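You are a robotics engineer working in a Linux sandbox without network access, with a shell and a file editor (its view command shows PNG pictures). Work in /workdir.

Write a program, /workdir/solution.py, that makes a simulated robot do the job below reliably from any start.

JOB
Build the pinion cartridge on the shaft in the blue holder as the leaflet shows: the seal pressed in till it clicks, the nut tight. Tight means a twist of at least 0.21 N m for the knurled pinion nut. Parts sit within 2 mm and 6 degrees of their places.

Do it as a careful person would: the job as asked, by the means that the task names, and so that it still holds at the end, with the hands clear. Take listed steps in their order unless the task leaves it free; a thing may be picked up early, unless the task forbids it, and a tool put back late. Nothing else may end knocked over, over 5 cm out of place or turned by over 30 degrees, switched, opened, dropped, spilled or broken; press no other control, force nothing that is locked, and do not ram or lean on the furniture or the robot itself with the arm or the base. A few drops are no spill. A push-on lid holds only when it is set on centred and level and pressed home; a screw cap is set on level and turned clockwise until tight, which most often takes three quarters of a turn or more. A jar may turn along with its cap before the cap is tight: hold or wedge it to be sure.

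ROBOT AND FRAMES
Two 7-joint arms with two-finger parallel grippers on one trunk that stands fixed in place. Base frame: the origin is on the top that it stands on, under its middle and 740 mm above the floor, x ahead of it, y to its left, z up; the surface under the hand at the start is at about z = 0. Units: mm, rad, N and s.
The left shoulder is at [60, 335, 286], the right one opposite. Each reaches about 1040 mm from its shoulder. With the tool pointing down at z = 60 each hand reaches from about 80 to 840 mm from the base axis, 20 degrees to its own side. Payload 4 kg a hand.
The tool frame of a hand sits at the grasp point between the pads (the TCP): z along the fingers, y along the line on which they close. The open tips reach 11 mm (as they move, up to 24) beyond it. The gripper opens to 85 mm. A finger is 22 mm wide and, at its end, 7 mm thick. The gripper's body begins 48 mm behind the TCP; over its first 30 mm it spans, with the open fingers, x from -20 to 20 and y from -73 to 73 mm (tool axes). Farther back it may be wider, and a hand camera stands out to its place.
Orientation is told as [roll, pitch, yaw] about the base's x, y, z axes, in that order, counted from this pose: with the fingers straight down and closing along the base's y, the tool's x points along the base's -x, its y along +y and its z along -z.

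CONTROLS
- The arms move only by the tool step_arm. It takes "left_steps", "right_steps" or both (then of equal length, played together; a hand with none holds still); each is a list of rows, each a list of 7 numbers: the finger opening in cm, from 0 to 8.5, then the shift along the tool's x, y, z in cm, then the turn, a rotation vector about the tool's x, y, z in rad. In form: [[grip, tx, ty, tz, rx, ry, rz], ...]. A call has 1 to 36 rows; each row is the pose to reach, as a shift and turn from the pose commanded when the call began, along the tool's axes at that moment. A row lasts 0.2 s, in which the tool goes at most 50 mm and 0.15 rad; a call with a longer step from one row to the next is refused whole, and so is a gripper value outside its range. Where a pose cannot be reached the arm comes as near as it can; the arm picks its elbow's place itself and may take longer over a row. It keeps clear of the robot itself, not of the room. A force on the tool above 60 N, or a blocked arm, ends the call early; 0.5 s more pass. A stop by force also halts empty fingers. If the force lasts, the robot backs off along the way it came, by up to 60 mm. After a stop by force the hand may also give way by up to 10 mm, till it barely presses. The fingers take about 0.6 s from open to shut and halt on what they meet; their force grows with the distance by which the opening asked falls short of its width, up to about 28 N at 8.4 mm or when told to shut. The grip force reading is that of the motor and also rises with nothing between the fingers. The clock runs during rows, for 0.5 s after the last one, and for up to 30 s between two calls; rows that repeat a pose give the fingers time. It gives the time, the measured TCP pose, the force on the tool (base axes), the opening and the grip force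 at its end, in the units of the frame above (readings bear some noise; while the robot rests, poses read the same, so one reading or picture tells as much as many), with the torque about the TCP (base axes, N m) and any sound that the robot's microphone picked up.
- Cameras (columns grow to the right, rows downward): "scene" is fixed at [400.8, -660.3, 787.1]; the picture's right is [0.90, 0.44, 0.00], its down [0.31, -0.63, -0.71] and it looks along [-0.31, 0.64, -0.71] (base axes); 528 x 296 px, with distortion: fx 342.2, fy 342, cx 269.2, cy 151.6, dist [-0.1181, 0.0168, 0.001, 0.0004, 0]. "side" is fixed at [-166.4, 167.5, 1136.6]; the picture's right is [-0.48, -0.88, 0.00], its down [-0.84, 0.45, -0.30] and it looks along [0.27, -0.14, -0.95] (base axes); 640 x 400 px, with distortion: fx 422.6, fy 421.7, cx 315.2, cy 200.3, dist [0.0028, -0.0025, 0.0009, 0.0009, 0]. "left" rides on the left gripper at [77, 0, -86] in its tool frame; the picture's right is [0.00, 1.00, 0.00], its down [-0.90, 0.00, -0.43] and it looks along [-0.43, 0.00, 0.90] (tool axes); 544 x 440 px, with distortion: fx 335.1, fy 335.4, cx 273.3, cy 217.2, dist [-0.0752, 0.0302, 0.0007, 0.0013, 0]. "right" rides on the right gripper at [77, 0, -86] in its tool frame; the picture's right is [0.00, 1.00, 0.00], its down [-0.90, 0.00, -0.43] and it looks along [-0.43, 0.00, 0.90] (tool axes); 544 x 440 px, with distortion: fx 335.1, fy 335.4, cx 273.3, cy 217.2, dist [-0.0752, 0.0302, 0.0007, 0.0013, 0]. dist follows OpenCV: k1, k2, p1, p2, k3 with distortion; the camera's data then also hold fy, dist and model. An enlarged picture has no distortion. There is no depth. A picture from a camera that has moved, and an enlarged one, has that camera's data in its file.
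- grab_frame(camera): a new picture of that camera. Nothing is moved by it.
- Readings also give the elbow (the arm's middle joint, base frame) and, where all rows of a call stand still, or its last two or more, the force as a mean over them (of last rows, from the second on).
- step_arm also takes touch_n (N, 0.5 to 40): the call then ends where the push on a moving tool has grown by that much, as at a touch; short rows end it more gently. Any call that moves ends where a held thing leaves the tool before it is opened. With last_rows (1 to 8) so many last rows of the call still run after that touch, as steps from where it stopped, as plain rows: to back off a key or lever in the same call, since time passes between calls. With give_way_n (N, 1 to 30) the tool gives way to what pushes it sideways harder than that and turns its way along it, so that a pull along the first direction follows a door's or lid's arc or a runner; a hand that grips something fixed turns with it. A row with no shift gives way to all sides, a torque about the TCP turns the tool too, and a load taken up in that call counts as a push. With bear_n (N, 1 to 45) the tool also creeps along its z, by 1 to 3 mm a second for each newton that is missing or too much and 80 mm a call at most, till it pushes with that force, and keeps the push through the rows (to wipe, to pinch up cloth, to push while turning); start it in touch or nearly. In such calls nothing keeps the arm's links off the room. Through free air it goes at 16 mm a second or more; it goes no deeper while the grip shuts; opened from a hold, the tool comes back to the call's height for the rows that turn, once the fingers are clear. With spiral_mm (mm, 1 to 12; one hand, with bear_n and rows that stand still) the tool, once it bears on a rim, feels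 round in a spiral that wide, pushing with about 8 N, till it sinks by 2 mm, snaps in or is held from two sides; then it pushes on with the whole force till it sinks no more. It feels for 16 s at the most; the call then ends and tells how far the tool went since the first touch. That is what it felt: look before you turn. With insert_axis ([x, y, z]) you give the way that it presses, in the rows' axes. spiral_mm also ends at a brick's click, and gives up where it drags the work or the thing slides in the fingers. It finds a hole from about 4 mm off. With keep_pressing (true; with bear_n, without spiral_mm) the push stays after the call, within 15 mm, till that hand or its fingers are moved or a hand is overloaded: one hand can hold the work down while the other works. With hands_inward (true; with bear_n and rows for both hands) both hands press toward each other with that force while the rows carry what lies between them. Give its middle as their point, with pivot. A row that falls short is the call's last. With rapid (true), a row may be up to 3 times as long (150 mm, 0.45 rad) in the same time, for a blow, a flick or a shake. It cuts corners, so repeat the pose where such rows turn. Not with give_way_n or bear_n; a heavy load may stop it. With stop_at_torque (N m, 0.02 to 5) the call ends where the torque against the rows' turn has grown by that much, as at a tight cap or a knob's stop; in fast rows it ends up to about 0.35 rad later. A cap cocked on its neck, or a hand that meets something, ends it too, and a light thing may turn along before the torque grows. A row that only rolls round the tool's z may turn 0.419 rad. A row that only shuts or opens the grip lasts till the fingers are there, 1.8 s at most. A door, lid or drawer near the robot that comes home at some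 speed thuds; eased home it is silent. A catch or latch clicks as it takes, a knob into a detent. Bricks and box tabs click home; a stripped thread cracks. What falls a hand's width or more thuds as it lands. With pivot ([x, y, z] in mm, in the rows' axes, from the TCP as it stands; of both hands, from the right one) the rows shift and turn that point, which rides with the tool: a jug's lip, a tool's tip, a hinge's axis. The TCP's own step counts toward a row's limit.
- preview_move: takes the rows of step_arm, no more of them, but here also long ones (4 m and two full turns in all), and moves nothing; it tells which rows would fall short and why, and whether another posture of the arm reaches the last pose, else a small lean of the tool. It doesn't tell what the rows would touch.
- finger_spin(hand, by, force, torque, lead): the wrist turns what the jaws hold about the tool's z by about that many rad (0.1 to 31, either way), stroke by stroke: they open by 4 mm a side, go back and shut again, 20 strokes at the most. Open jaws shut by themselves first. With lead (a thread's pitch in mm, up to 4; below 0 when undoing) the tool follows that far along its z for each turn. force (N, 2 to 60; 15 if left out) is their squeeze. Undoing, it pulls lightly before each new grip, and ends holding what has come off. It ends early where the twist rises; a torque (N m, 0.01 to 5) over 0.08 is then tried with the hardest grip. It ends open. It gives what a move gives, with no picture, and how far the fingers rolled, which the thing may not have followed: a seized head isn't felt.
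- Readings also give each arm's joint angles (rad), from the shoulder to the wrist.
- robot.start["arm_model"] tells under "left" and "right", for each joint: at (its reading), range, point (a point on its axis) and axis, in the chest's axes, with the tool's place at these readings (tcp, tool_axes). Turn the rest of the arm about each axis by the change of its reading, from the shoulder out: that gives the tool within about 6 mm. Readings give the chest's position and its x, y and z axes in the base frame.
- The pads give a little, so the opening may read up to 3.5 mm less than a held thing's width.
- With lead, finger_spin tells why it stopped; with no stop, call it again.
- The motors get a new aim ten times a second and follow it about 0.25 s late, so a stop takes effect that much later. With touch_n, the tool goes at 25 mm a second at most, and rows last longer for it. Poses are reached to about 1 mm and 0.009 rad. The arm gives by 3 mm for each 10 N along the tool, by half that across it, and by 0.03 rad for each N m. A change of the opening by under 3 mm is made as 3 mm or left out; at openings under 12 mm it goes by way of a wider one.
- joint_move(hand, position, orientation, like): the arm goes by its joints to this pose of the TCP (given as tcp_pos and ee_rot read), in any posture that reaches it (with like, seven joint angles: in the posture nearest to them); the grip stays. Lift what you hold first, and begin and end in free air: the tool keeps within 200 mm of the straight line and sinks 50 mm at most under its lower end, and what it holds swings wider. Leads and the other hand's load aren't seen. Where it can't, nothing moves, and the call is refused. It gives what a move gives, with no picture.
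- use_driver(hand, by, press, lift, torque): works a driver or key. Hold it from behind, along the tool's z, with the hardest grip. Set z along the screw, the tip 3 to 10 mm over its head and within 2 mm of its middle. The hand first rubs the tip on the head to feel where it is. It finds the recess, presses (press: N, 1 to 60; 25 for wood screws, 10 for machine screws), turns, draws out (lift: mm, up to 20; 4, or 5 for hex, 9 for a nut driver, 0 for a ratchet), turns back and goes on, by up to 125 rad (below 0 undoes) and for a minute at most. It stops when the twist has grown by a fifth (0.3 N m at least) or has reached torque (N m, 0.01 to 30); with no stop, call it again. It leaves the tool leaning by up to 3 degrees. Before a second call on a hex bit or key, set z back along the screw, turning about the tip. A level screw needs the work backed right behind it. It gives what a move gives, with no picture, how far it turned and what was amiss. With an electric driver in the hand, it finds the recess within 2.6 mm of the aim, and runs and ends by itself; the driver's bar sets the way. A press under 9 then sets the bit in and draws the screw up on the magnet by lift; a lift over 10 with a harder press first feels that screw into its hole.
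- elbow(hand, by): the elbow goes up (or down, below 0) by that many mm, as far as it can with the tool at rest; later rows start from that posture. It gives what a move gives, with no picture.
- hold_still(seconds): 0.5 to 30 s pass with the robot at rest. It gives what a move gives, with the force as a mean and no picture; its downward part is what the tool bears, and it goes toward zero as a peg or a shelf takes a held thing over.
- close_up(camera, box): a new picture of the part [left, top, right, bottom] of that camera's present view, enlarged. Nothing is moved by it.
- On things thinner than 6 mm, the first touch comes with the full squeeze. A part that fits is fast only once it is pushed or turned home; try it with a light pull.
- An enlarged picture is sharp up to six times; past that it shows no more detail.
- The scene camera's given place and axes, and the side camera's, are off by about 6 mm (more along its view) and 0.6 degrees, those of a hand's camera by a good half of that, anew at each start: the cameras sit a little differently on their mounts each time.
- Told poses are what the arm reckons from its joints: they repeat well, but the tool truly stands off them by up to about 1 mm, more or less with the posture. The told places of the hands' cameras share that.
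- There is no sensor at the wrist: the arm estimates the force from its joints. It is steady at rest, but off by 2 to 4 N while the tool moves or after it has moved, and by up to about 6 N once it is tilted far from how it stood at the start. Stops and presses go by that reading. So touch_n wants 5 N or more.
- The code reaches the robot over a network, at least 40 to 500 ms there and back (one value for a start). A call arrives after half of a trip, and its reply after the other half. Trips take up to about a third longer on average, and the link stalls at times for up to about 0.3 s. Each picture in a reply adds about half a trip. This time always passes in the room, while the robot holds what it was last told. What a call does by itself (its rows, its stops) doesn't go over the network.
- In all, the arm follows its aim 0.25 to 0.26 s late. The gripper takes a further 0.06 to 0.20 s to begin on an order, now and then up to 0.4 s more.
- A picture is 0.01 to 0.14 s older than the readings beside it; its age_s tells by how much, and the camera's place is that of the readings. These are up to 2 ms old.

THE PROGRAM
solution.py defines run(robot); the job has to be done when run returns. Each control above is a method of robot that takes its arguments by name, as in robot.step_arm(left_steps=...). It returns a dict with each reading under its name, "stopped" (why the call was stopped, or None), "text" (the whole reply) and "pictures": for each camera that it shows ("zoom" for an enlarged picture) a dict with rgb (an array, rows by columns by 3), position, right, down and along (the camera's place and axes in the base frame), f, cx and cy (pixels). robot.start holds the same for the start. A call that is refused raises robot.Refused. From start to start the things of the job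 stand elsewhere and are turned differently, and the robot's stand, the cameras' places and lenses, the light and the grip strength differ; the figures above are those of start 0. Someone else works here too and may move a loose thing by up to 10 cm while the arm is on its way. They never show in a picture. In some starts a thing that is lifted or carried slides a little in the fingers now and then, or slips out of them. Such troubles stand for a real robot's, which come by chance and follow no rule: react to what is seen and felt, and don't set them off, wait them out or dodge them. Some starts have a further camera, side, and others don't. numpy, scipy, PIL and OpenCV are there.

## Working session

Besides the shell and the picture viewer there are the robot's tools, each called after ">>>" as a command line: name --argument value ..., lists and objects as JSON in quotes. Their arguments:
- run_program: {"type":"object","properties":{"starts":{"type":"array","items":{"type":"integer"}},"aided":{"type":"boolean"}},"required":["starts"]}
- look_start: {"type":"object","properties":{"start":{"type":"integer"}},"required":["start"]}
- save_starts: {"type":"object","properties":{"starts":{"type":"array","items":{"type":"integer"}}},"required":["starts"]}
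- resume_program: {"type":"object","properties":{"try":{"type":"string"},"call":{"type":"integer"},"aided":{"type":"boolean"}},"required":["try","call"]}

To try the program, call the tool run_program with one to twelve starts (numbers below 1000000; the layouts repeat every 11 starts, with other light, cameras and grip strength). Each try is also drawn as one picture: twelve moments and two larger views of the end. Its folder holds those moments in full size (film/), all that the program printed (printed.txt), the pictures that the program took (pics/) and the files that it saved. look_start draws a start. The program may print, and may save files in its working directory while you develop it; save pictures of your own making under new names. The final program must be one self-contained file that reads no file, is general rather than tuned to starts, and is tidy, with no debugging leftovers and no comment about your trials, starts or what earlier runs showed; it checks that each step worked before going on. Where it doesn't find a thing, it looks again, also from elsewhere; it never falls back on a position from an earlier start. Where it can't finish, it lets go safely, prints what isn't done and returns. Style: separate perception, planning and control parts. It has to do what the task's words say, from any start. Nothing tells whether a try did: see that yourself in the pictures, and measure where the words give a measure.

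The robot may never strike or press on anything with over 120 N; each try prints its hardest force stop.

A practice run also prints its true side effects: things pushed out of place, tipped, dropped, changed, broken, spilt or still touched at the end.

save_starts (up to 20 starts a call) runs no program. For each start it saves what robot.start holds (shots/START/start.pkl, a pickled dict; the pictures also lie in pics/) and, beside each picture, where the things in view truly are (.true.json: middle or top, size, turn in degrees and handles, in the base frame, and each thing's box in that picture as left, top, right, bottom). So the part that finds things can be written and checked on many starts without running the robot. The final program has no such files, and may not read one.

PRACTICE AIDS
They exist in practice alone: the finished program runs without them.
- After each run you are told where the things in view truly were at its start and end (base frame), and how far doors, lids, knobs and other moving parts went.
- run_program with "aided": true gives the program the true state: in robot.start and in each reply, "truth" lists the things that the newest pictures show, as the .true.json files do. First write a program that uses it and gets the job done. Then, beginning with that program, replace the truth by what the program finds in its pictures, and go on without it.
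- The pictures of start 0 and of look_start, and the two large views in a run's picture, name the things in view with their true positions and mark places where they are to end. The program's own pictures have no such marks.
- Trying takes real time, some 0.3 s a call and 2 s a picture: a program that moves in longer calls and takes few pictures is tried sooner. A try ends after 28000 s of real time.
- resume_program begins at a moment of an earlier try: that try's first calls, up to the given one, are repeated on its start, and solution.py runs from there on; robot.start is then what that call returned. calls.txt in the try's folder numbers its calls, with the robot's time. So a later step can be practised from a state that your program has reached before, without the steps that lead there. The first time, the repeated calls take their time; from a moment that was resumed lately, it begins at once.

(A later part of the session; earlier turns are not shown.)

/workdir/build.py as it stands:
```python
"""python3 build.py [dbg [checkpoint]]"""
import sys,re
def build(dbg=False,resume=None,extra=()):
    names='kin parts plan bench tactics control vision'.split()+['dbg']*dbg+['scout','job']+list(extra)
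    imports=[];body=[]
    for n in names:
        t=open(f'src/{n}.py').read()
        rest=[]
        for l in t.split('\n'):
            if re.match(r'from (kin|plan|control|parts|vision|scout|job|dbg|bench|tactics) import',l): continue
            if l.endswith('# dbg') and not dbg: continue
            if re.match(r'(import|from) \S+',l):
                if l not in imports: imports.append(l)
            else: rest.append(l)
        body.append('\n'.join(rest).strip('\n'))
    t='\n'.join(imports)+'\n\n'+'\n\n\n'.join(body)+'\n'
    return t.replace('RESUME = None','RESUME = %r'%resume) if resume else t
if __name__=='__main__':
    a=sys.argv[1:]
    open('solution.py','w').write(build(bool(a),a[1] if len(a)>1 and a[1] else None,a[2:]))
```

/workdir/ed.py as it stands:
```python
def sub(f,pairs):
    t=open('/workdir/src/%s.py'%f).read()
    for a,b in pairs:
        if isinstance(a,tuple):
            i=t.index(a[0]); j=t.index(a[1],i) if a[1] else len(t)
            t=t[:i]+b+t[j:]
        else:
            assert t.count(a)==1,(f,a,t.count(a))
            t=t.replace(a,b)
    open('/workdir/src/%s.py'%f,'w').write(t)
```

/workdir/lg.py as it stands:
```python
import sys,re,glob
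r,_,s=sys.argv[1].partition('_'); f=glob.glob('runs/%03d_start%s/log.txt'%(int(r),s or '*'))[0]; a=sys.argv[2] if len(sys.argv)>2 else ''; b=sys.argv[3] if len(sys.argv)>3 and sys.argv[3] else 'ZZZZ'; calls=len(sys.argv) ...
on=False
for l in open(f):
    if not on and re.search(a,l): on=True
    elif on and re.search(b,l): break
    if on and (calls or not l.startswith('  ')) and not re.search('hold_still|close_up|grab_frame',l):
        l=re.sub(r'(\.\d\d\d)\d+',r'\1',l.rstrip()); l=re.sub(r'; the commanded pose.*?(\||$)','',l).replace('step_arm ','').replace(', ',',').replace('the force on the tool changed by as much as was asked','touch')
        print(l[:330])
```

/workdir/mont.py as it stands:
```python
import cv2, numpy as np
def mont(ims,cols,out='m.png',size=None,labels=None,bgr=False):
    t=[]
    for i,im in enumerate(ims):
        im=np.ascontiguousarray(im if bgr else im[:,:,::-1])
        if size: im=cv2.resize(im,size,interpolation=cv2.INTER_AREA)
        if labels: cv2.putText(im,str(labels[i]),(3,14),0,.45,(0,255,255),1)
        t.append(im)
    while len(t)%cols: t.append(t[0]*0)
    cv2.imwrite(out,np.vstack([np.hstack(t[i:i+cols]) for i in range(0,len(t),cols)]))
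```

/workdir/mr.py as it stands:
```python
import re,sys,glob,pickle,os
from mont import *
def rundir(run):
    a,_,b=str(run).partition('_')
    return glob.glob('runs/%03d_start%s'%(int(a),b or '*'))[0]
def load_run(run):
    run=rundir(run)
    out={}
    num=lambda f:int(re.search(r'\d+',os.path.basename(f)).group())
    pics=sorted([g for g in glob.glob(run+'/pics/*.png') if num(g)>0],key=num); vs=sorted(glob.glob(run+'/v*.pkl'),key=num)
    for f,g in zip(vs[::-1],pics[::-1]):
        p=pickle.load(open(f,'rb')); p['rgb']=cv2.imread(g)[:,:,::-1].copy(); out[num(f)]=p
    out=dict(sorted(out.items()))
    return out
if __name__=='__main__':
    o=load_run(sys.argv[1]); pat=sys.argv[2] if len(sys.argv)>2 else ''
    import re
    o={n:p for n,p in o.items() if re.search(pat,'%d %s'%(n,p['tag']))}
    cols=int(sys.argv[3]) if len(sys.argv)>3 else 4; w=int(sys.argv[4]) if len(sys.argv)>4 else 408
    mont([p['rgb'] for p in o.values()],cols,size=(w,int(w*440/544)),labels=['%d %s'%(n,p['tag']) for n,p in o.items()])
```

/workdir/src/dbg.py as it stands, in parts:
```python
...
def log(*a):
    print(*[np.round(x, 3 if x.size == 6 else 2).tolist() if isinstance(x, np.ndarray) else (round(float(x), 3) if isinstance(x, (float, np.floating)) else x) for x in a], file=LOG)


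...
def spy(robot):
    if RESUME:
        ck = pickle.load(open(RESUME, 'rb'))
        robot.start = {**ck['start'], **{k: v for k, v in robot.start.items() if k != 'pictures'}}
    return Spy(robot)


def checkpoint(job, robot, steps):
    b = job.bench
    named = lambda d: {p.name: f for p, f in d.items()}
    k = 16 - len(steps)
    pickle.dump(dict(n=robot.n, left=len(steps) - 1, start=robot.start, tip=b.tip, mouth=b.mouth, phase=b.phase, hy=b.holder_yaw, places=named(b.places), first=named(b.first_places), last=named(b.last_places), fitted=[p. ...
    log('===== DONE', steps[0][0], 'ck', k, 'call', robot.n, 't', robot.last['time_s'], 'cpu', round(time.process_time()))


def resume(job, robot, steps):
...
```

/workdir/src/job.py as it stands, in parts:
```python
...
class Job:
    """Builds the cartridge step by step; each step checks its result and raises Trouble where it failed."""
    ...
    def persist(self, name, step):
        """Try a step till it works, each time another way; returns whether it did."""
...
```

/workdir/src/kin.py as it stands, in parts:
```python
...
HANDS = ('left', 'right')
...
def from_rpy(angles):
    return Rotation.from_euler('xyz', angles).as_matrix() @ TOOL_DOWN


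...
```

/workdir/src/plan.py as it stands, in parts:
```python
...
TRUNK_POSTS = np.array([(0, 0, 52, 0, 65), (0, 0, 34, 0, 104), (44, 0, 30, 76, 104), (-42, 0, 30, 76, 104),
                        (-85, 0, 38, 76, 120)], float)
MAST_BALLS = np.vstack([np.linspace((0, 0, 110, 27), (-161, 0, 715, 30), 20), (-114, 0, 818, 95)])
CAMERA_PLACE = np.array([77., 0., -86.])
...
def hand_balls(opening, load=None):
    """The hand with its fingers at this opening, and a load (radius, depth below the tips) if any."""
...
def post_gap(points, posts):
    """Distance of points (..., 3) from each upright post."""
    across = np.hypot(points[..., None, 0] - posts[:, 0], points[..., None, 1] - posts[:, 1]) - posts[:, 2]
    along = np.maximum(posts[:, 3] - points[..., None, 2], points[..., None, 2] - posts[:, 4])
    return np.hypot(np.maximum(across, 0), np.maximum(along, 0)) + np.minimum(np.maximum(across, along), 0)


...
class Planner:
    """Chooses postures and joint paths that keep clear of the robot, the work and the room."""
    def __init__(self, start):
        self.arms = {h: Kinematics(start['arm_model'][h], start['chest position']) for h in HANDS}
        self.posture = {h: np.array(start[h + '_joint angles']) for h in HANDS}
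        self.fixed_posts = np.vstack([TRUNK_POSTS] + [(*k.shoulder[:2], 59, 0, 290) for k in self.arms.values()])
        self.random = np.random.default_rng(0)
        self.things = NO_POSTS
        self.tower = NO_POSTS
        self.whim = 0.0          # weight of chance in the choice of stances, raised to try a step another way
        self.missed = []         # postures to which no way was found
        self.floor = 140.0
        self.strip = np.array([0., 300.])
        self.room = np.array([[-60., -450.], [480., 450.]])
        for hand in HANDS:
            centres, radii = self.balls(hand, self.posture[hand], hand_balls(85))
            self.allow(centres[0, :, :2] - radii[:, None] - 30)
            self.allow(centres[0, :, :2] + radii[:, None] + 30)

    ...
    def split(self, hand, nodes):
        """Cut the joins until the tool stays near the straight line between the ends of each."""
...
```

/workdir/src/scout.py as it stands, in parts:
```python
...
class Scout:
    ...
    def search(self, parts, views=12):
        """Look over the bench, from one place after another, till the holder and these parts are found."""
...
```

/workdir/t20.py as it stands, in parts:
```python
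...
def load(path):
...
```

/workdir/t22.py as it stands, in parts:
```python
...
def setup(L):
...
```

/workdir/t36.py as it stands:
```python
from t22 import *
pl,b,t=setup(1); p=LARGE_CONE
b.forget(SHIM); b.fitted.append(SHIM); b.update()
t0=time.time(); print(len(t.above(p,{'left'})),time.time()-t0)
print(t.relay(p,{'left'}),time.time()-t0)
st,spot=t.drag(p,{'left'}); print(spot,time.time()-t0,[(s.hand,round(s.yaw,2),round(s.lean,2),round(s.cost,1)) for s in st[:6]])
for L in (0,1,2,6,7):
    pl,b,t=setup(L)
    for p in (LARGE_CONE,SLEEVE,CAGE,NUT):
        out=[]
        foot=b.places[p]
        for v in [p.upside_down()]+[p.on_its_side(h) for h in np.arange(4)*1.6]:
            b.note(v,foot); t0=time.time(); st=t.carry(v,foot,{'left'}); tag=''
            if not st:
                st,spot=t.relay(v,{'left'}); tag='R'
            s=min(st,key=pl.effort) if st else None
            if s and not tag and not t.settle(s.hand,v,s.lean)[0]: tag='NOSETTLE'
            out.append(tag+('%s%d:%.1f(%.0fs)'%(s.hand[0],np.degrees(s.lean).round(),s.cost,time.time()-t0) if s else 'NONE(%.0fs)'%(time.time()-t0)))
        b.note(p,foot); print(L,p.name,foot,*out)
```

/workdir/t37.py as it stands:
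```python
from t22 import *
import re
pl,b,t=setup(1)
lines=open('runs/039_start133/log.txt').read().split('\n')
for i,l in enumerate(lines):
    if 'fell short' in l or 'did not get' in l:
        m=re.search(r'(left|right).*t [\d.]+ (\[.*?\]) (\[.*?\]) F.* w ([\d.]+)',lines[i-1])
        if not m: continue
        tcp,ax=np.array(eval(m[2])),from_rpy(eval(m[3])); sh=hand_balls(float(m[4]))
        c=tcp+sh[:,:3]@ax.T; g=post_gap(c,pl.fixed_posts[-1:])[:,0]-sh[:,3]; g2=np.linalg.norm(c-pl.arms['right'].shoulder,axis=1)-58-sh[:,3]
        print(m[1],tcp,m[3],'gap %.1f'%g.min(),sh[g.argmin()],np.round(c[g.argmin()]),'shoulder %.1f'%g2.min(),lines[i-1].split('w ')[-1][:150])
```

```bash
cd /workdir && cat /tmp/f1.txt; python3 t37.py | cut -c1-150; cat > t38.py <<'E'
from t22 import *
import re
pl,b,t=setup(1)
rows=[]
for f in sorted(glob.glob('runs/0[23]*/log.txt')):
    L=int(f.split('start')[1].split('/')[0])%11
    pl=Planner(pickle.load(open(f'shots/{L}/start.pkl','rb')))
    cols=np.array([(*k.shoulder[:2],48,0,290) for k in pl.arms.values()])
    lines=open(f).read().split('\n')
    for i,l in enumerate(lines):
        m=re.search(r'(left|right).*t [\d.]+ (\[.*?\]) (\[.*?\]) F.* w ([\d.]+)',l)
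        if not m: continue
        tcp,ax=np.array(eval(m[2])),from_rpy(eval(m[3])); sh=hand_balls(float(m[4]))
        c=tcp+sh[:,:3]@ax.T; g=post_gap(c,cols)-sh[:,3,None]
        k,j=np.unravel_index(g.argmin(),g.shape)
        if g.min()<16: rows.append((round(g.min(),1),f[5:17],L,m[1],HANDS[j],tuple(sh[k].round()),tuple(c[k].round()),'BLOCK' if 'short' in lines[i+1] or 'not get' in lines[i+1] else ''))
seen=set()
for r in sorted(rows):
    key=(r[1],r[3],r[5][:3],r[7])
    if key in seen: continue
    seen.add(key); print(r[:5],np.array(r[5]),np.array(r[6]),r[7])
E
python3 t38.py | head -70
```

```text
left [ 152.2 -351.    99.3] [0.045, -0.354, -2.517] gap -0.8 [  0.   -38.95 -25.38  19.  ] [ 135. -314.  121.] shoulder 31.2 51.9 0.1 
left [ 153.4 -345.2   87.1] [0.004, -0.347, -2.435] gap -0.7 [  0.   -38.95 -25.38  19.  ] [ 135. -310.  111.] shoulder 41.4 51.9 0.0 
left [ 153.4 -347.1   84.6] [0.016, -0.347, -2.433] gap -1.6 [  0.   -38.95 -25.38  19.  ] [ 134. -312.  108.] shoulder 40.6 51.9 0.1 
left [ 156.4 -344.8   89.3] [0.038, 0.525, 0.799] gap 1.3 [ 6.5  29.45 14.62  6.  ] [ 126. -333.   81.] shoulder 18.3 51.9 0.1 
left [ 155.9 -346.    89. ] [0.03, 0.524, 0.785] gap 1.0 [ 6.5  29.45 14.62  6.  ] [ 126. -334.   80.] shoulder 17.4 51.9 0.0 
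left [ 154.8 -337.5   85.9] [0.019, 0.527, 0.747] gap 0.6 [ 6.5  29.45 14.62  6.  ] [ 125. -324.   77.] shoulder 20.1 51.9 0.0 
left [ 152.9 -343.3   87.4] [0.023, -0.368, -2.489] gap 1.1 [ -6.5  -29.45  14.62   6.  ] [ 126. -327.   75.] shoulder 40.7 51.9 0.0 
left [ 153.2 -343.1   89.9] [0.016, -0.338, -2.433] gap -0.9 [  0.   -38.95 -25.38  19.  ] [ 134. -308.  113.] shoulder 38.1 51.9 0.1 
left [ 150.1 -345.7   81.9] [0.005, -0.344, -2.613] gap -0.9 [ -40.    0. -100.   30.] [ 146. -347.  190.] shoulder 42.6 51.9 0.1 
left [ 154.8 -349.4   89.2] [-0.017, 0.532, 0.702] gap 1.0 [ 6.5  29.45 14.62  6.  ] [ 126. -336.   79.] shoulder 16.0 51.9 0.1 
left [ 155.2 -340.6   95.5] [0.007, 0.564, 0.696] gap 1.2 [ 6.5  29.45 14.62  6.  ] [ 126. -326.   87.] shoulder 22.6 51.9 0.0 
left [ 154.9 -347.6   90.7] [-0.01, 0.525, 0.707] gap 1.0 [ 6.5  29.45 14.62  6.  ] [ 126. -334.   81.] shoulder 15.2 51.9 0.1 
left [ 154.5 -351.   107.1] [-0.045, 0.56, 0.641] gap 1.1 [ 85.   0. -97.  21.] [ 135. -360.  234.] shoulder 14.5 51.9 0.0 
left [ 155.4 -352.    93.3] [-0.014, 0.543, 0.714] gap 1.7 [ 6.5  29.45 14.62  6.  ] [ 126. -339.   84.] shoulder 15.9 51.9 0.1 
left [ 155.2 -346.4   84.8] [-0.023, 0.501, 0.675] gap -1.2 [ 85.   0. -97.  21.] [ 132. -362.  211.] shoulder 15.0 51.9 0.0 
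left [ 156.3 -349.3   84.6] [-0.014, 0.518, 0.862] gap -1.9 [  0.    38.95 -25.38  19.  ] [ 134. -314.  106.] shoulder 12.2 51.9 0.0 
left [ 154.9 -353.    99.4] [-0.005, 0.548, 0.74] gap 1.1 [ 6.5  29.45 14.62  6.  ] [ 125. -340.   90.] shoulder 13.8 51.9 0.0 
left [ 156.8 -346.6   87.7] [-0.009, 0.532, 0.878] gap -1.0 [  0.    38.95 -25.38  19.  ] [ 135. -312.  109.] shoulder 13.4 51.9 0.1 
left [ 157.6 -353.6   84.1] [-0.016, 0.541, 0.862] gap -1.1 [  0.    38.95 -25.38  19.  ] [ 136. -318.  105.] shoulder 15.5 51.9 0.0 
left [ 156.5 -348.8   85.4] [-0.021, 0.513, 0.871] gap -2.2 [  0.    38.95 -25.38  19.  ] [ 134. -314.  107.] shoulder 10.7 51.9 0.1 
left [ 156.8 -340.9   78.7] [0.037, 0.522, 0.909] gap 0.5 [  0.    38.95 -25.38  19.  ] [ 135. -307.  102.] shoulder 20.1 51.9 0.1 
left [ 154.9 -346.7   91. ] [-0.012, 0.527, 0.707] gap 1.0 [ 6.5  29.45 14.62  6.  ] [ 126. -333.   81.] shoulder 15.4 51.9 0.0 
left [ 155.2 -342.2   90.7] [-0.016, 0.521, 0.691] gap -0.6 [ 85.   0. -97.  21.] [ 135. -357.  217.] shoulder 16.2 51.9 0.1 
left [ 155.3 -340.9   85.4] [-0.007, 0.518, 0.693] gap -0.4 [ 85.   0. -97.  21.] [ 135. -357.  212.] shoulder 18.7 51.9 0.0 
left [ 154.9 -351.6   96.2] [-0.021, 0.541, 0.691] gap 1.4 [ 6.5  29.45 14.62  6.  ] [ 126. -338.   86.] shoulder 14.6 51.9 0.1 
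left [ 155.4 -340.8   91. ] [0.007, 0.518, 0.716] gap 1.4 [ 85.   0. -97.  21.] [ 136. -358.  217.] shoulder 16.9 51.9 0.1 
left [ 154.6 -346.1   83.9] [-0.03, 0.512, 0.665] gap -2.1 [ 85.   0. -97.  21.] [ 132. -360.  210.] shoulder 16.3 51.9 0.1 
left [ 154.4 -342.6   97.7] [-0.009, 0.531, 0.691] gap -0.0 [ 85.   0. -97.  21.] [ 135. -357.  224.] shoulder 15.0 51.9 0.1 
left [ 153.8 -352.1   94.1] [-0.017, 0.525, 0.712] gap 0.3 [ 6.5  29.45 14.62  6.  ] [ 125. -339.   84.] shoulder 11.5 51.9 0.0 
left [ 155.  -351.5   93. ] [-0.017, 0.525, 0.712] gap 1.4 [ 6.5  29.45 14.62  6.  ] [ 126. -338.   83.] shoulder 13.1 51.9 0.1 
left [ 155.  -342.4   87.2] [-0.007, 0.518, 0.71] gap 0.3 [ 85.   0. -97.  21.] [ 135. -359.  214.] shoulder 16.8 51.9 0.1 
left [ 154.9 -346.3   92.7] [-0.023, 0.527, 0.691] gap 0.3 [ 85.   0. -97.  21.] [ 134. -360.  219.] shoulder 14.7 51.9 0.1 
left [ 154.7 -344.    89.1] [0.009, 0.517, 0.716] gap 0.7 [ 6.5  29.45 14.62  6.  ] [ 126. -330.   80.] shoulder 16.2 51.9 0.0 
left [ 154.6 -353.6   93.4] [-0.031, 0.548, 0.693] gap 1.3 [ 6.5  29.45 14.62  6.  ] [ 126. -340.   84.] shoulder 15.1 51.9 0.2 
left [ 155.4 -349.5   85.5] [-0.014, 0.523, 0.7] gap 1.7 [ 6.5  29.45 14.62  6.  ] [ 127. -336.   76.] shoulder 17.0 51.9 0.1 
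left [ 155.3 -347.8   95.3] [-0.019, 0.529, 0.675] gap 1.4 [ 85.   0. -97.  21.] [ 135. -362.  222.] shoulder 15.0 51.9 0.1 
left [ 155.6 -349.8   85.6] [-0.021, 0.518, 0.697] gap 2.0 [ 6.5  29.45 14.62  6.  ] [ 127. -336.   76.] shoulder 16.1 51.9 0.1 
(np.float64(-3.3), '035_start127', 6, 'left', 'right') [  6. -46.   5.   6.] [  53. -280.  132.] 
(np.float64(2.7), '039_start136', 4, 'left', 'right') [  0.  55. -35.  19.] [ 106. -277.  152.] 
(np.float64(3.1), '039_start138', 6, 'left', 'right') [  6. -27.  15.   6.] [  37. -278.   82.] 
(np.float64(3.7), '028_start114', 4, 'left', 'right') [  64.   30. -148.   24.] [ 122. -372.  296.] 
(np.float64(4.0), '039_start138', 6, 'left', 'right') [ 85.   0. -97.  21.] [   7. -279.  219.] 
(np.float64(4.6), '035_start125', 4, 'left', 'right') [  0.  56. -35.  19.] [ 131. -341.  229.] 
(np.float64(5.2), '035_start127', 6, 'left', 'right') [  0. -37. -25.  19.] [  55. -258.  155.] 
(np.float64(5.5), '039_start132', 0, 'right', 'left') [  0.  39. -25.  19.] [ 90. 264. 107.] 
(np.float64(6.3), '028_start114', 4, 'left', 'right') [  0.  55. -35.  19.] [ 128. -303.  224.] 
(np.float64(7.3), '028_start115', 5, 'left', 'right') [  0. -46. -29.  19.] [  58. -256.   50.] 
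(np.float64(7.3), '028_start116', 6, 'left', 'right') [ 85.   0. -97.  21.] [  10. -272.  182.] 
(np.float64(8.5), '027_start110', 0, 'right', 'left') [ 6. 30. 15.  6.] [ 70. 268.  72.] 
(np.float64(8.6), '028_start114', 4, 'left', 'right') [ -40.    0. -100.   30.] [ 145. -311.  249.] 
(np.float64(8.6), '039_start133', 1, 'left', 'right') [ 85.   0. -97.  21.] [ 131. -360.  220.] 
(np.float64(8.8), '035_start124', 3, 'left', 'right') [ 85.   0. -97.  21.] [ 135. -309.  215.] 
(np.float64(8.8), '035_start126', 5, 'left', 'right') [  0. -46. -29.  19.] [  60. -254.  101.] 
(np.float64(8.8), '039_start133', 1, 'left', 'right') [  0.  39. -25.  19.] [ 134. -314.  107.] BLOCK
(np.float64(8.9), '039_start133', 1, 'left', 'right') [ 85.   0. -97.  21.] [ 132. -360.  210.] BLOCK
(np.float64(9.2), '039_start132', 0, 'right', 'left') [  0.  32. -23.  19.] [ 85. 258. 105.] 
(np.float64(9.2), '039_start143', 0, 'right', 'left') [  0.  39. -25.  19.] [ 92. 261.  74.] 
(np.float64(9.4), '039_start133', 1, 'left', 'right') [  0. -39. -25.  19.] [ 134. -312.  108.] BLOCK
(np.float64(9.4), '039_start135', 3, 'left', 'right') [ 85.   0. -97.  21.] [ 137. -313.  217.] 
(np.float64(9.7), '035_start125', 4, 'left', 'right') [ -40.    0. -100.   30.] [ 147. -319.  250.] 
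(np.float64(10.1), '039_start133', 1, 'left', 'right') [ -40.    0. -100.   30.] [ 146. -347.  190.] BLOCK
(np.float64(10.2), '028_start113', 3, 'left', 'right') [ 85.   0. -97.  21.] [ 138. -314.  214.] 
(np.float64(10.2), '039_start133', 1, 'left', 'right') [ -40.    0. -100.   30.] [ 146. -347.  190.] 
(np.float64(10.7), '028_start114', 4, 'left', 'right') [  0.  48. -30.  19.] [ 135. -311.  222.] 
(np.float64(11.3), '035_start121', 0, 'left', 'right') [  0.  43. -27.  19.] [ 102. -264.   72.] 
(np.float64(11.3), '039_start133', 1, 'left', 'right') [ 6. 29. 15.  6.] [ 125. -339.   84.] BLOCK
(np.float64(11.4), '028_start114', 4, 'left', 'right') [  0.  38. -62.  24.] [ 143. -340.  209.] 
(np.float64(11.7), '039_start133', 1, 'left', 'right') [ 6. 29. 15.  6.] [ 125. -339.  185.] 
(np.float64(11.7), '039_start136', 4, 'left', 'right') [  0.  39. -62.  24.] [ 114. -266.  112.] 
(np.float64(12.1), '039_start133', 1, 'left', 'right') [ -6. -29.  15.   6.] [ 126. -327.   75.] BLOCK
(np.float64(12.5), '035_start121', 0, 'right', 'left') [ 6. 29. 15.  6.] [ 76. 265.  72.] 
(np.float64(12.5), '039_start136', 4, 'left', 'right') [  0.  39. -62.  24.] [ 113. -264.  152.] BLOCK
(np.float64(12.6), '027_start110', 0, 'right', 'left') [  0.  39. -25.  19.] [ 95. 259.  71.] 
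(np.float64(12.6), '039_start143', 0, 'right', 'left') [  0.  32. -23.  19.] [ 87. 255.  69.] 
(np.float64(12.7), '027_start110', 0, 'right', 'left') [ 85.   0. -97.  21.] [ 45. 249. 209.] 
(np.float64(13.3), '035_start121', 0, 'right', 'left') [  0.  39. -25.  19.] [ 95. 258.  71.] 
(np.float64(13.3), '039_start138', 6, 'right', 'left') [ 85.   0. -97.  21.] [141. 346. 170.] 
(np.float64(13.4), '028_start114', 4, 'left', 'right') [  0.  47. -62.  24.] [ 141. -357.  257.] 
(np.float64(14.0), '028_start115', 5, 'left', 'right') [  0. -38. -25.  19.] [  54. -249.   47.] 
(np.float64(14.0), '035_start126', 5, 'left', 'right') [  0. -39. -25.  19.] [  55. -249.  100.] 
(np.float64(14.1), '028_start114', 4, 'left', 'right') [  0.  34. -62.  24.] [ 146. -327.  209.] 
(np.float64(14.3), '035_start125', 4, 'left', 'right') [  0. -35. -24.  19.] [  91. -255.   73.] 
(np.float64(14.4), '039_start133', 1, 'left', 'right') [  0.  39. -25.  19.] [ 141. -323.  104.] 
(np.float64(14.5), '035_start125', 4, 'left', 'right') [  0.  39. -62.  24.] [ 146. -336.  256.] 
(np.float64(14.6), '039_start136', 4, 'left', 'right') [  0.  37. -62.  24.] [ 116. -264.   88.] 
(np.float64(14.8), '035_start121', 0, 'right', 'left') [ 85.   0. -97.  21.] [ 50. 247. 209.] 
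(np.float64(14.9), '028_start114', 4, 'left', 'right') [  0.  42. -26.  19.] [ 139. -308.  218.] 
(np.float64(15.0), '028_start114', 4, 'left', 'right') [  0. -35. -24.  19.] [  93. -255.  106.] 
(np.float64(15.1), '028_start114', 4, 'left', 'right') [  0.  41. -26.  19.] [ 139. -308.  141.] 
(np.float64(15.2), '039_start139', 7, 'right', 'left') [  0.  42. -27.  19.] [105. 261.  54.] 
(np.float64(15.2), '039_start141', 9, 'left', 'right') [  6. -46.   5.   6.] [  58. -261.  193.] 
(np.float64(15.6), '027_start110', 0, 'right', 'left') [  0.  32. -23.  19.] [ 91. 253.  69.] 
(np.float64(15.7), '039_start141', 9, 'left', 'right') [  6. -40.   9.   6.] [  57. -261.  120.] 
```

```bash
cd /workdir && python3 - <<'E'
from ed import sub
sub('plan',[("""        self.fixed_posts = np.vstack([TRUNK_POSTS] + [(*k.shoulder[:2], 59, 0, 290) for k in self.arms.values()])
""","""        self.fixed_posts = np.vstack([TRUNK_POSTS] + [
            COLUMN_POSTS + (*kin.shoulder[:2], 0, 0, 0) for kin in self.arms.values()])
"""),
("MAST_BALLS = np.vstack","# The column under each shoulder; the robot keeps a wider berth of its front.\nCOLUMN_POSTS = np.array([(0, 0, 48, 0, 290), (8, 0, 51, 0, 290)], float)\nMAST_BALLS = np.vstack")])
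E
pkill -f fake3; time python3 t22.py
```

```text
0 [180. -30.] r30:3.5 r34:1.9 l30:1.8 r30:1.2 l30:0.1 l30:1.3 l30:0.3 r30:1.6 l30:0.8 l30:0.2 r30:0.6 l30:1.4 15s
1 [ 180. -430.] l30:2.6 NONE l30:1.5 l30:1.3 l30:0.2 r30:1.4 r30:0.9 l30:0.4 r30:1.1 r30:0.8 ? r30:0.9 14s
2 [120. -20.] l30:2.4 l30:1.4 l30:1.3 l30:1.4 l30:0.1 r30:0.5 l30:1.2 l30:1.7 l30:0.7 l30:1.8 l30:0.6 l30:0.3 19s
3 [170.  30.] l30:2.4 l30:1.5 l30:1.8 l38:3.0 l30:0.2 r30:0.6 l30:0.9 l30:1.7 l30:0.9 r30:0.2 l30:0.6 l30:0.8 17s
4 [ 180. -330.] l30:2.5 l30:2.2 l30:1.4 l30:1.3 l30:0.2 l30:0.9 r30:2.1 l30:1.6 r38:3.5 l30:1.2 l30:1.1 r30:2.1 9s
5 [120.  30.] l30:2.6 l30:1.5 l30:2.6 l30:1.2 l30:0.3 l30:0.7 r30:0.2 l30:1.6 l30:0.6 r30:0.2 l30:0.5 r30:0.4 15s
6 [120.  30.] l30:2.5 l30:1.5 l30:1.3 l30:3.0 l30:0.1 l30:0.1 r30:0.2 l30:1.7 l30:0.7 l30:0.9 l30:0.6 r38:2.2 13s
7 [170. -20.] l30:2.6 l30:1.4 l30:1.3 l30:1.2 l30:0.1 r30:0.6 r30:0.3 l30:1.7 l30:0.1 l30:1.0 l30:0.6 l30:1.1 15s
8 [120.  30.] l30:2.6 l30:1.5 l30:1.3 l30:1.2 l30:0.1 l30:0.7 r30:0.3 l30:1.6 l30:0.1 r30:0.2 l30:0.7 l30:0.4 15s
9 [170.  30.] l30:2.5 l30:1.5 l30:1.9 l30:1.2 l30:0.4 l30:1.1 l30:1.5 l30:1.6 l30:0.6 r30:0.1 l30:0.6 l30:0.8 15s
10 [170. -20.] l30:2.6 l30:1.5 l30:1.4 l30:1.2 l30:0.1 l30:0.7 r30:0.3 l30:1.6 l30:0.1 r30:0.1 l30:0.6 l30:0.8 15s
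real	2m42.527s
user	2m19.553s
sys	0m5.698s
```

```bash
cd /workdir && timeout 100 python3 t36.py | head -3; cat > src/exp15.py <<'E'
def run(robot):
    robot = spy(robot)
    job = Job(robot)
    steps = resume(job, robot, list(job.steps()))
    for _ in range(2):
        if job.persist(*steps[0]):
            checkpoint(job, robot, steps)
        del steps[0]
E
python3 build.py dbg /workdir/runs/039_start133/ck_2.pk exp15; cat runs/039_start133/calls.txt | sed -n 80,85p | cut -c1-150
```

```text
18 0.20797371864318848
([], None) 3.6446187496185303
[ 155. -280.    0.] 4.435096502304077 [('left', np.float64(0.92), np.float64(0.63), np.float64(2.6)), ('left', np.float64(0.65), np.float64(0.63), np.float64(2.8)), ('left', np.float64(0.39), np.float64(0.63), np.float64(3.0)), ('left', np.float64(0.92), np.float64(0.63), np.float64(3.1)), ('left', np.float64(0.92), np.float64(0.63), np.float64(3.1)), ('left', np.float64(0.65), np.float64(0.63), np.float64(3.2))]
80 114.6 s hold_still
81 114.7 s close_up
82 115.7 s step_arm
83 122.1 s step_arm
84 128.9 s joint_move
85 136.8 s step_arm
```

>>> resume_program --try "039_start133" --call 82 --aided true

```text
start 133: the program ran to its end; ended at 244 s after 78 calls; force stops 0; side effects: none; picture: runs/042_start133/film.png
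truly, at the start (base frame, mm): brass depth shim middle [33.0, -110.0, 16.0], turned -75.0 degrees; large bearing cone middle [146.0, -348.0, 8.0], turned -88.0 degrees; large bearing cup middle [232.0, -185.0, 7.0], turned -84.0 degrees; black spacer sleeve middle [232.0, -91.0, 11.0], turned -122.0 degrees; red bearing cage middle [251.0, -283.0, 30.0], turned -67.0 degrees; small bearing cup middle [211.0, -522.0, 6.0], turned -83.0 degrees; small bearing cone middle [124.0, -670.0, 8.0], turned -90.0 degrees; black oil slinger middle [49.0, -170.0, 16.0], turned -75.0 degrees; splined drive flange middle [265.0, -608.0, 13.0], turned -117.0 degrees; pinion washer middle [64.0, -226.0, 17.0], turned -75.0 degrees; green oil seal middle [57.0, -519.0, 6.0], turned -118.0 degrees; knurled pinion nut middle [4.0, -652.0, 8.0], turned -91.0 degrees; pinion leaflet middle [506.0, -463.0, 133.0], turned -83.0 degrees; pinion shaft middle [180.0, -430.0, 70.0], turned -90.0 degrees
truly, at the end (base frame, mm): brass depth shim middle [180.0, -431.0, 39.0], turned -11.0 degrees; large bearing cone middle [180.0, -430.0, 47.0], turned -14.0 degrees; large bearing cup middle [180.0, -430.0, 49.0], turned -64.0 degrees; black spacer sleeve middle [232.0, -91.0, 11.0], turned -122.0 degrees; red bearing cage middle [251.0, -283.0, 30.0], turned -67.0 degrees; small bearing cup middle [211.0, -522.0, 6.0], turned -83.0 degrees; small bearing cone middle [124.0, -670.0, 8.0], turned -90.0 degrees; black oil slinger middle [49.0, -170.0, 16.0], turned -75.0 degrees; splined drive flange middle [265.0, -608.0, 13.0], turned -117.0 degrees; pinion washer middle [64.0, -226.0, 17.0], turned -75.0 degrees; green oil seal middle [57.0, -519.0, 6.0], turned -118.0 degrees; knurled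 pinion nut middle [4.0, -652.0, 8.0], turned -91.0 degrees; pinion shaft middle [180.0, -430.0, 70.0], turned -90.0 degrees; pinion leaflet middle [506.0, -463.0, 133.0], turned -83.0 degrees; shim board middle [49.0, -170.0, 8.0], turned -75.0 degrees
```

```bash
cd /workdir && python3 lg.py 42 '' '' c | cut -c1-220 | head -90; python3 mr.py 42 '' 5 300
```

```text
RELAY None
   83 left  t 120.2 [182.1,-426.2,195.0] [-0.001,0.527,1.045] F [-0.3,0.2,-0.3] w 60.0 0.2
   84 joint_move left  t 122.1 [289.0,-421.2,265.9] [-0.375,0.391,0.595] F [0.7,0.7,-0.4] w 60.0 0.1
   85 joint_move left  t 124.7 [151.3,-342.7,92.6] [0.002,0.728,0.263] F [0.3,0.6,2.4] w 60.0 0.0
    truth 87 [[146.0,-348.0,8.0],-88.0,0,[0.0,16.0]]
loose [145.86,-347.9,0.24] 0.921 [1.0,1.0,0.769]
   88 left  t 128.3 [152.0,-342.9,92.7] [-0.005,0.731,0.258] F [-0.7,0.5,0.4] w 0.0 27.8
   89 joint_move left  t 129.9 [265.6,-401.2,259.8] [-0.22,0.787,0.622] F [-0.9,0.9,1.1] w 0.0 27.1
   90 joint_move left  t 132.2 [150.6,-341.7,83.0] [-0.005,0.63,0.911] F [0.4,0.9,1.1] w 0.0 27.4
DRAG left 0.917 0.628 2.712 [154.78,-279.86,0.0]
   91 left  t 133.1 [150.9,-341.5,50.1] [-0.005,0.63,0.911] F [0.4,1.2,1.8] w 0.0 27.2
   92 left {'touch_n': 6.0} t 134.7 [150.3,-341.5,37.8] [-0.004,0.63,0.909] F [-1.3,-0.5,0.8] w 0.0 27.0
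   93 left  t 137.7 [159.5,-273.7,37.8] [-0.005,0.63,0.911] F [0.1,0.2,-0.7] w 0.0 27.5
   94 left  t 138.6 [159.9,-273.7,83.4] [-0.005,0.63,0.911] F [0.4,0.4,0.0] w 0.0 27.3
   95 left  t 140.7 [159.7,-273.5,82.7] [-0.005,0.63,0.911] F [0.0,0.5,0.2] w 85.3 0.0
   96 joint_move left  t 142.8 [192.5,-126.4,259.6] [-0.005,0.456,0.782] F [0.6,1.3,1.2] w 85.3 0.2
    truth 98 [[152.0,-285.0,8.0],-94.0,0,[0.0,16.0]]
survey left [171.18,-147.75,370.21] None
    truth 99 [[152.0,-285.0,8.0],-94.0,0,[0.0,16.0]]
recognise [152.46,-286.31,0.0] large bearing cone 0.967 [0.990,0.980,0.930] -0.07
recognise [152.46,-286.31,0.0] large bearing cup 0.457 [0.430,0.5] -0.889
recognise [152.46,-286.31,0.0] small bearing cone 0.464 [0.560,0.379] -0.942
   100 left  t 147.0 [192.8,-126.6,259.2] [-0.004,0.456,0.782] F [0.9,1.3,1.0] w 58.3 0.1
   101 joint_move left  t 150.5 [153.4,-287.1,84.0] [0.002,0.45,-0.349] F [1.1,1.8,2.2] w 58.3 0.1
pick left -0.349 0.454 5.732 [1.25,1.21,0.0,0.6,-0.35,1.62,2.28]
    truth 103 [[152.0,-285.0,8.0],-94.0,0,[0.0,16.0]]
loose [152.3,-285.13,0.01] 0.944 [0.980,0.970,0.889]
   104 left  t 152.8 [153.7,-285.4,50.0] [0.002,0.452,-0.349] F [-0.4,0.6,0.6] w 58.3 0.1
   105 left {'touch_n': 6.0} t 154.7 [153.8,-285.6,22.8] [0.0,0.45,-0.349] F [-0.2,1.4,3.5] w 58.3 0.1
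    truth 107 [[152.0,-285.0,8.0],-94.0,0,[0.0,16.0]]
loose [152.11,-285.01,0.26] 0.905 [0.870,0.949,0.899]
   108 left  t 157.4 [155.3,-286.4,24.6] [0.0,0.45,-0.349] F [0.3,0.7,6.3] w 49.3 33.7
   109 left  t 159.4 [153.5,-285.7,35.5] [0.0,0.452,-0.349] F [1.1,-0.3,0.4] w 49.3 33.6
   110 left  t 161.5 [153.9,-286.6,83.6] [0.0,0.452,-0.351] F [0.3,-1.4,-0.5] w 49.3 34.1
   111 joint_move right  t 163.8 [193.6,-559.6,464.2] [-0.002,0.0,-0.496] F [-0.4,-0.6,0.6] w 85.3 0.0
   112 joint_move left  t 167.2 [321.0,-291.4,178.7] [-0.044,0.442,0.909] F [-0.7,0.5,-0.1] w 49.3 33.9
   113 joint_move left  t 169.3 [180.3,-428.3,189.2] [-0.003,0.454,1.049] F [1.6,0.2,-0.3] w 49.3 33.6
mount 1.047 2.803 [1.28,1.01,-0.0,0.7,-0.36,1.14,0.91]
   114 left  t 171.2 [180.6,-428.0,164.3] [-0.002,0.454,1.049] F [-0.4,-1.5,-1.4] w 49.3 34.0
    truth 116 [[179.0,-431.0,148.0],-14.0,0,[140.0,156.0]]
held [-0.46,-0.95,-0.4] [-0.16,-0.06] 0.896 tip [179.7,-429.94,131.96] 0.944
miss [0.41,0.57,-0.0] 0.0
   117 left  t 174.3 [180.9,-428.4,162.2] [-0.002,0.454,1.049] F [1.4,0.6,-0.7] w 49.3 33.6
    truth 119 [[180.0,-431.0,146.0],-14.0,0,[138.0,155.0]]
held [-0.56,-0.95,0.13] [-0.18,-0.07] 0.883 tip [179.55,-429.98,131.97] 0.95
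miss [0.06,0.94,-0.0] 0.0
   120 left  t 177.6 [180.7,-427.3,162.0] [-0.002,0.454,1.049] F [0.5,-0.2,0.3] w 49.3 33.7
    truth 122 [[180.0,-430.0,146.0],-14.0,0,[138.0,154.0]]
held [-0.34,-0.96,-0.71] [-0.24,-0.09] 0.901 tip [179.67,-429.85,131.97] 0.964
miss [0.17,-0.03,-0.0] 0.0
   123 left {'touch_n': 6.0} t 185.1 [180.9,-427.4,96.6] [-0.002,0.454,1.049] F [0.4,1.5,1.1] w 49.3 34.1
   124 left {'touch_n': 6.0} t 192.9 [181.0,-427.1,91.5] [-0.002,0.454,1.049] F [-0.1,1.4,-0.6] w 49.3 34.0
wound 67.193 [-0.1,1.4,-0.6]
   125 left {'touch_n': 6.0} t 195.8 [180.8,-427.7,63.7] [-0.002,0.454,1.049] F [-1.2,1.0,1.6] w 49.3 33.5
down 39.393 wanted 39.5 [-1.2,1.0,1.6]
    truth 127 [[180.0,-430.0,47.0],-14.0,0,[39.0,55.0]]
held [-0.37,-0.99,-0.48] [-0.28,-0.06] 0.65 tip [178.54,-431.46,132.01] 0.229
   128 left  t 198.3 [180.9,-427.7,63.6] [-0.002,0.454,1.049] F [-1.3,0.9,2.5] w 58.3 0.1
   129 left  t 199.5 [180.9,-426.9,149.5] [-0.002,0.452,1.049] F [-0.3,1.2,-0.8] w 58.3 0.0
    truth 131 [[180.0,-430.0,47.0],-14.0,0,[39.0,55.0]]
   132 left  t 201.7 [180.9,-427.2,194.5] [-0.002,0.453,1.049] F [-0.1,-1.3,0.9] w 58.3 0.0
inspect large bearing cone tip [179.7,-429.98,132.0] 29.25 0.186 [0.0,0.0,0.0]
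on shaft 0.58 [0.17,-0.19,0.62]
===== DONE fit the large bearing cone ck 3 call 132 t 201.7 cpu 9
   133 left  t 203.9 [181.0,-427.3,194.5] [-0.002,0.453,1.049] F [-0.1,-1.9,0.7] w 66.4 0.0
   134 joint_move left  t 207.7 [234.5,-178.1,129.6] [-0.004,0.524,0.695] F [-0.3,-1.1,0.3] w 66.4 0.1
   135 joint_move left  t 208.8 [234.6,-177.9,79.7] [0.0,0.523,0.695] F [-2.0,-0.9,2.5] w 66.4 0.1
pick left 0.698 0.524 1.453 [0.95,0.78,0.0,1.64,-0.74,0.83,2.04]
    truth 137 [[232.0,-185.0,7.0],-84.0,0,[0.0,13.0]]
loose [232.1,-184.6,-0.06] 0.99 [0.990,0.990]
   138 left  t 211.0 [235.0,-182.4,46.6] [-0.002,0.522,0.695] F [-0.7,0.1,1.4] w 66.4 0.0
   139 left {'touch_n': 6.0} t 212.6 [234.6,-182.2,25.6] [-0.002,0.524,0.694] F [0.9,0.9,0.6] w 66.4 0.1
    truth 141 [[232.0,-185.0,7.0],-84.0,0,[0.0,13.0]]
loose [231.83,-184.47,0.14] 0.952 [0.949,0.949]
   142 left  t 215.2 [234.7,-182.1,25.6] [-0.002,0.522,0.695] F [1.2,1.3,0.6] w 50.8 33.6
   143 left  t 217.2 [234.6,-182.1,40.7] [-0.002,0.522,0.695] F [0.0,-0.1,-0.9] w 50.8 33.9
   144 left  t 219.2 [234.7,-178.5,79.7] [-0.002,0.522,0.695] F [0.8,-0.5,-1.1] w 50.8 33.9
   145 joint_move left  t 220.7 [234.8,-178.6,190.5] [-0.002,0.522,0.695] F [0.0,0.3,-1.8] w 50.8 34.0
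   146 joint_move left  t 223.9 [181.5,-427.5,190.4] [-0.002,0.527,1.047] F [-0.6,0.3,-0.1] w 50.8 33.8
mount 1.047 1.151 [1.26,0.97,-0.0,0.82,-0.45,1.03,1.0]
   147 left  t 225.7 [181.5,-427.3,166.4] [-0.002,0.527,1.047] F [-1.8,0.0,0.5] w 50.8 34.0
    truth 149 [[179.0,-431.0,147.0],-64.0,0,[140.0,154.0]]
held [-0.35,-0.25,-0.53] [-0.06,-0.18] 0.886 tip [179.75,-430.13,132.0] 0.981
miss [0.29,0.44,-0.0] 0.0
   150 left  t 228.8 [181.5,-426.7,163.7] [0.0,0.527,1.047] F [-1.2,0.5,-0.6] w 50.8 34.0
    truth 152 [[179.0,-430.0,144.0],-64.0,0,[138.0,151.0]]
held [-0.3,-0.27,-0.37] [-0.09,-0.2] 0.896 tip [179.76,-429.95,132.02] 0.984
miss [0.28,0.01,-0.0] 0.0
   153 left {'touch_n': 6.0} t 237.8 [181.4,-427.1,68.0] [-0.002,0.527,1.047] F [-0.4,1.3,3.4] w 50.8 34.0
down 42.388 wanted 40 [-0.4,1.3,3.4]
```

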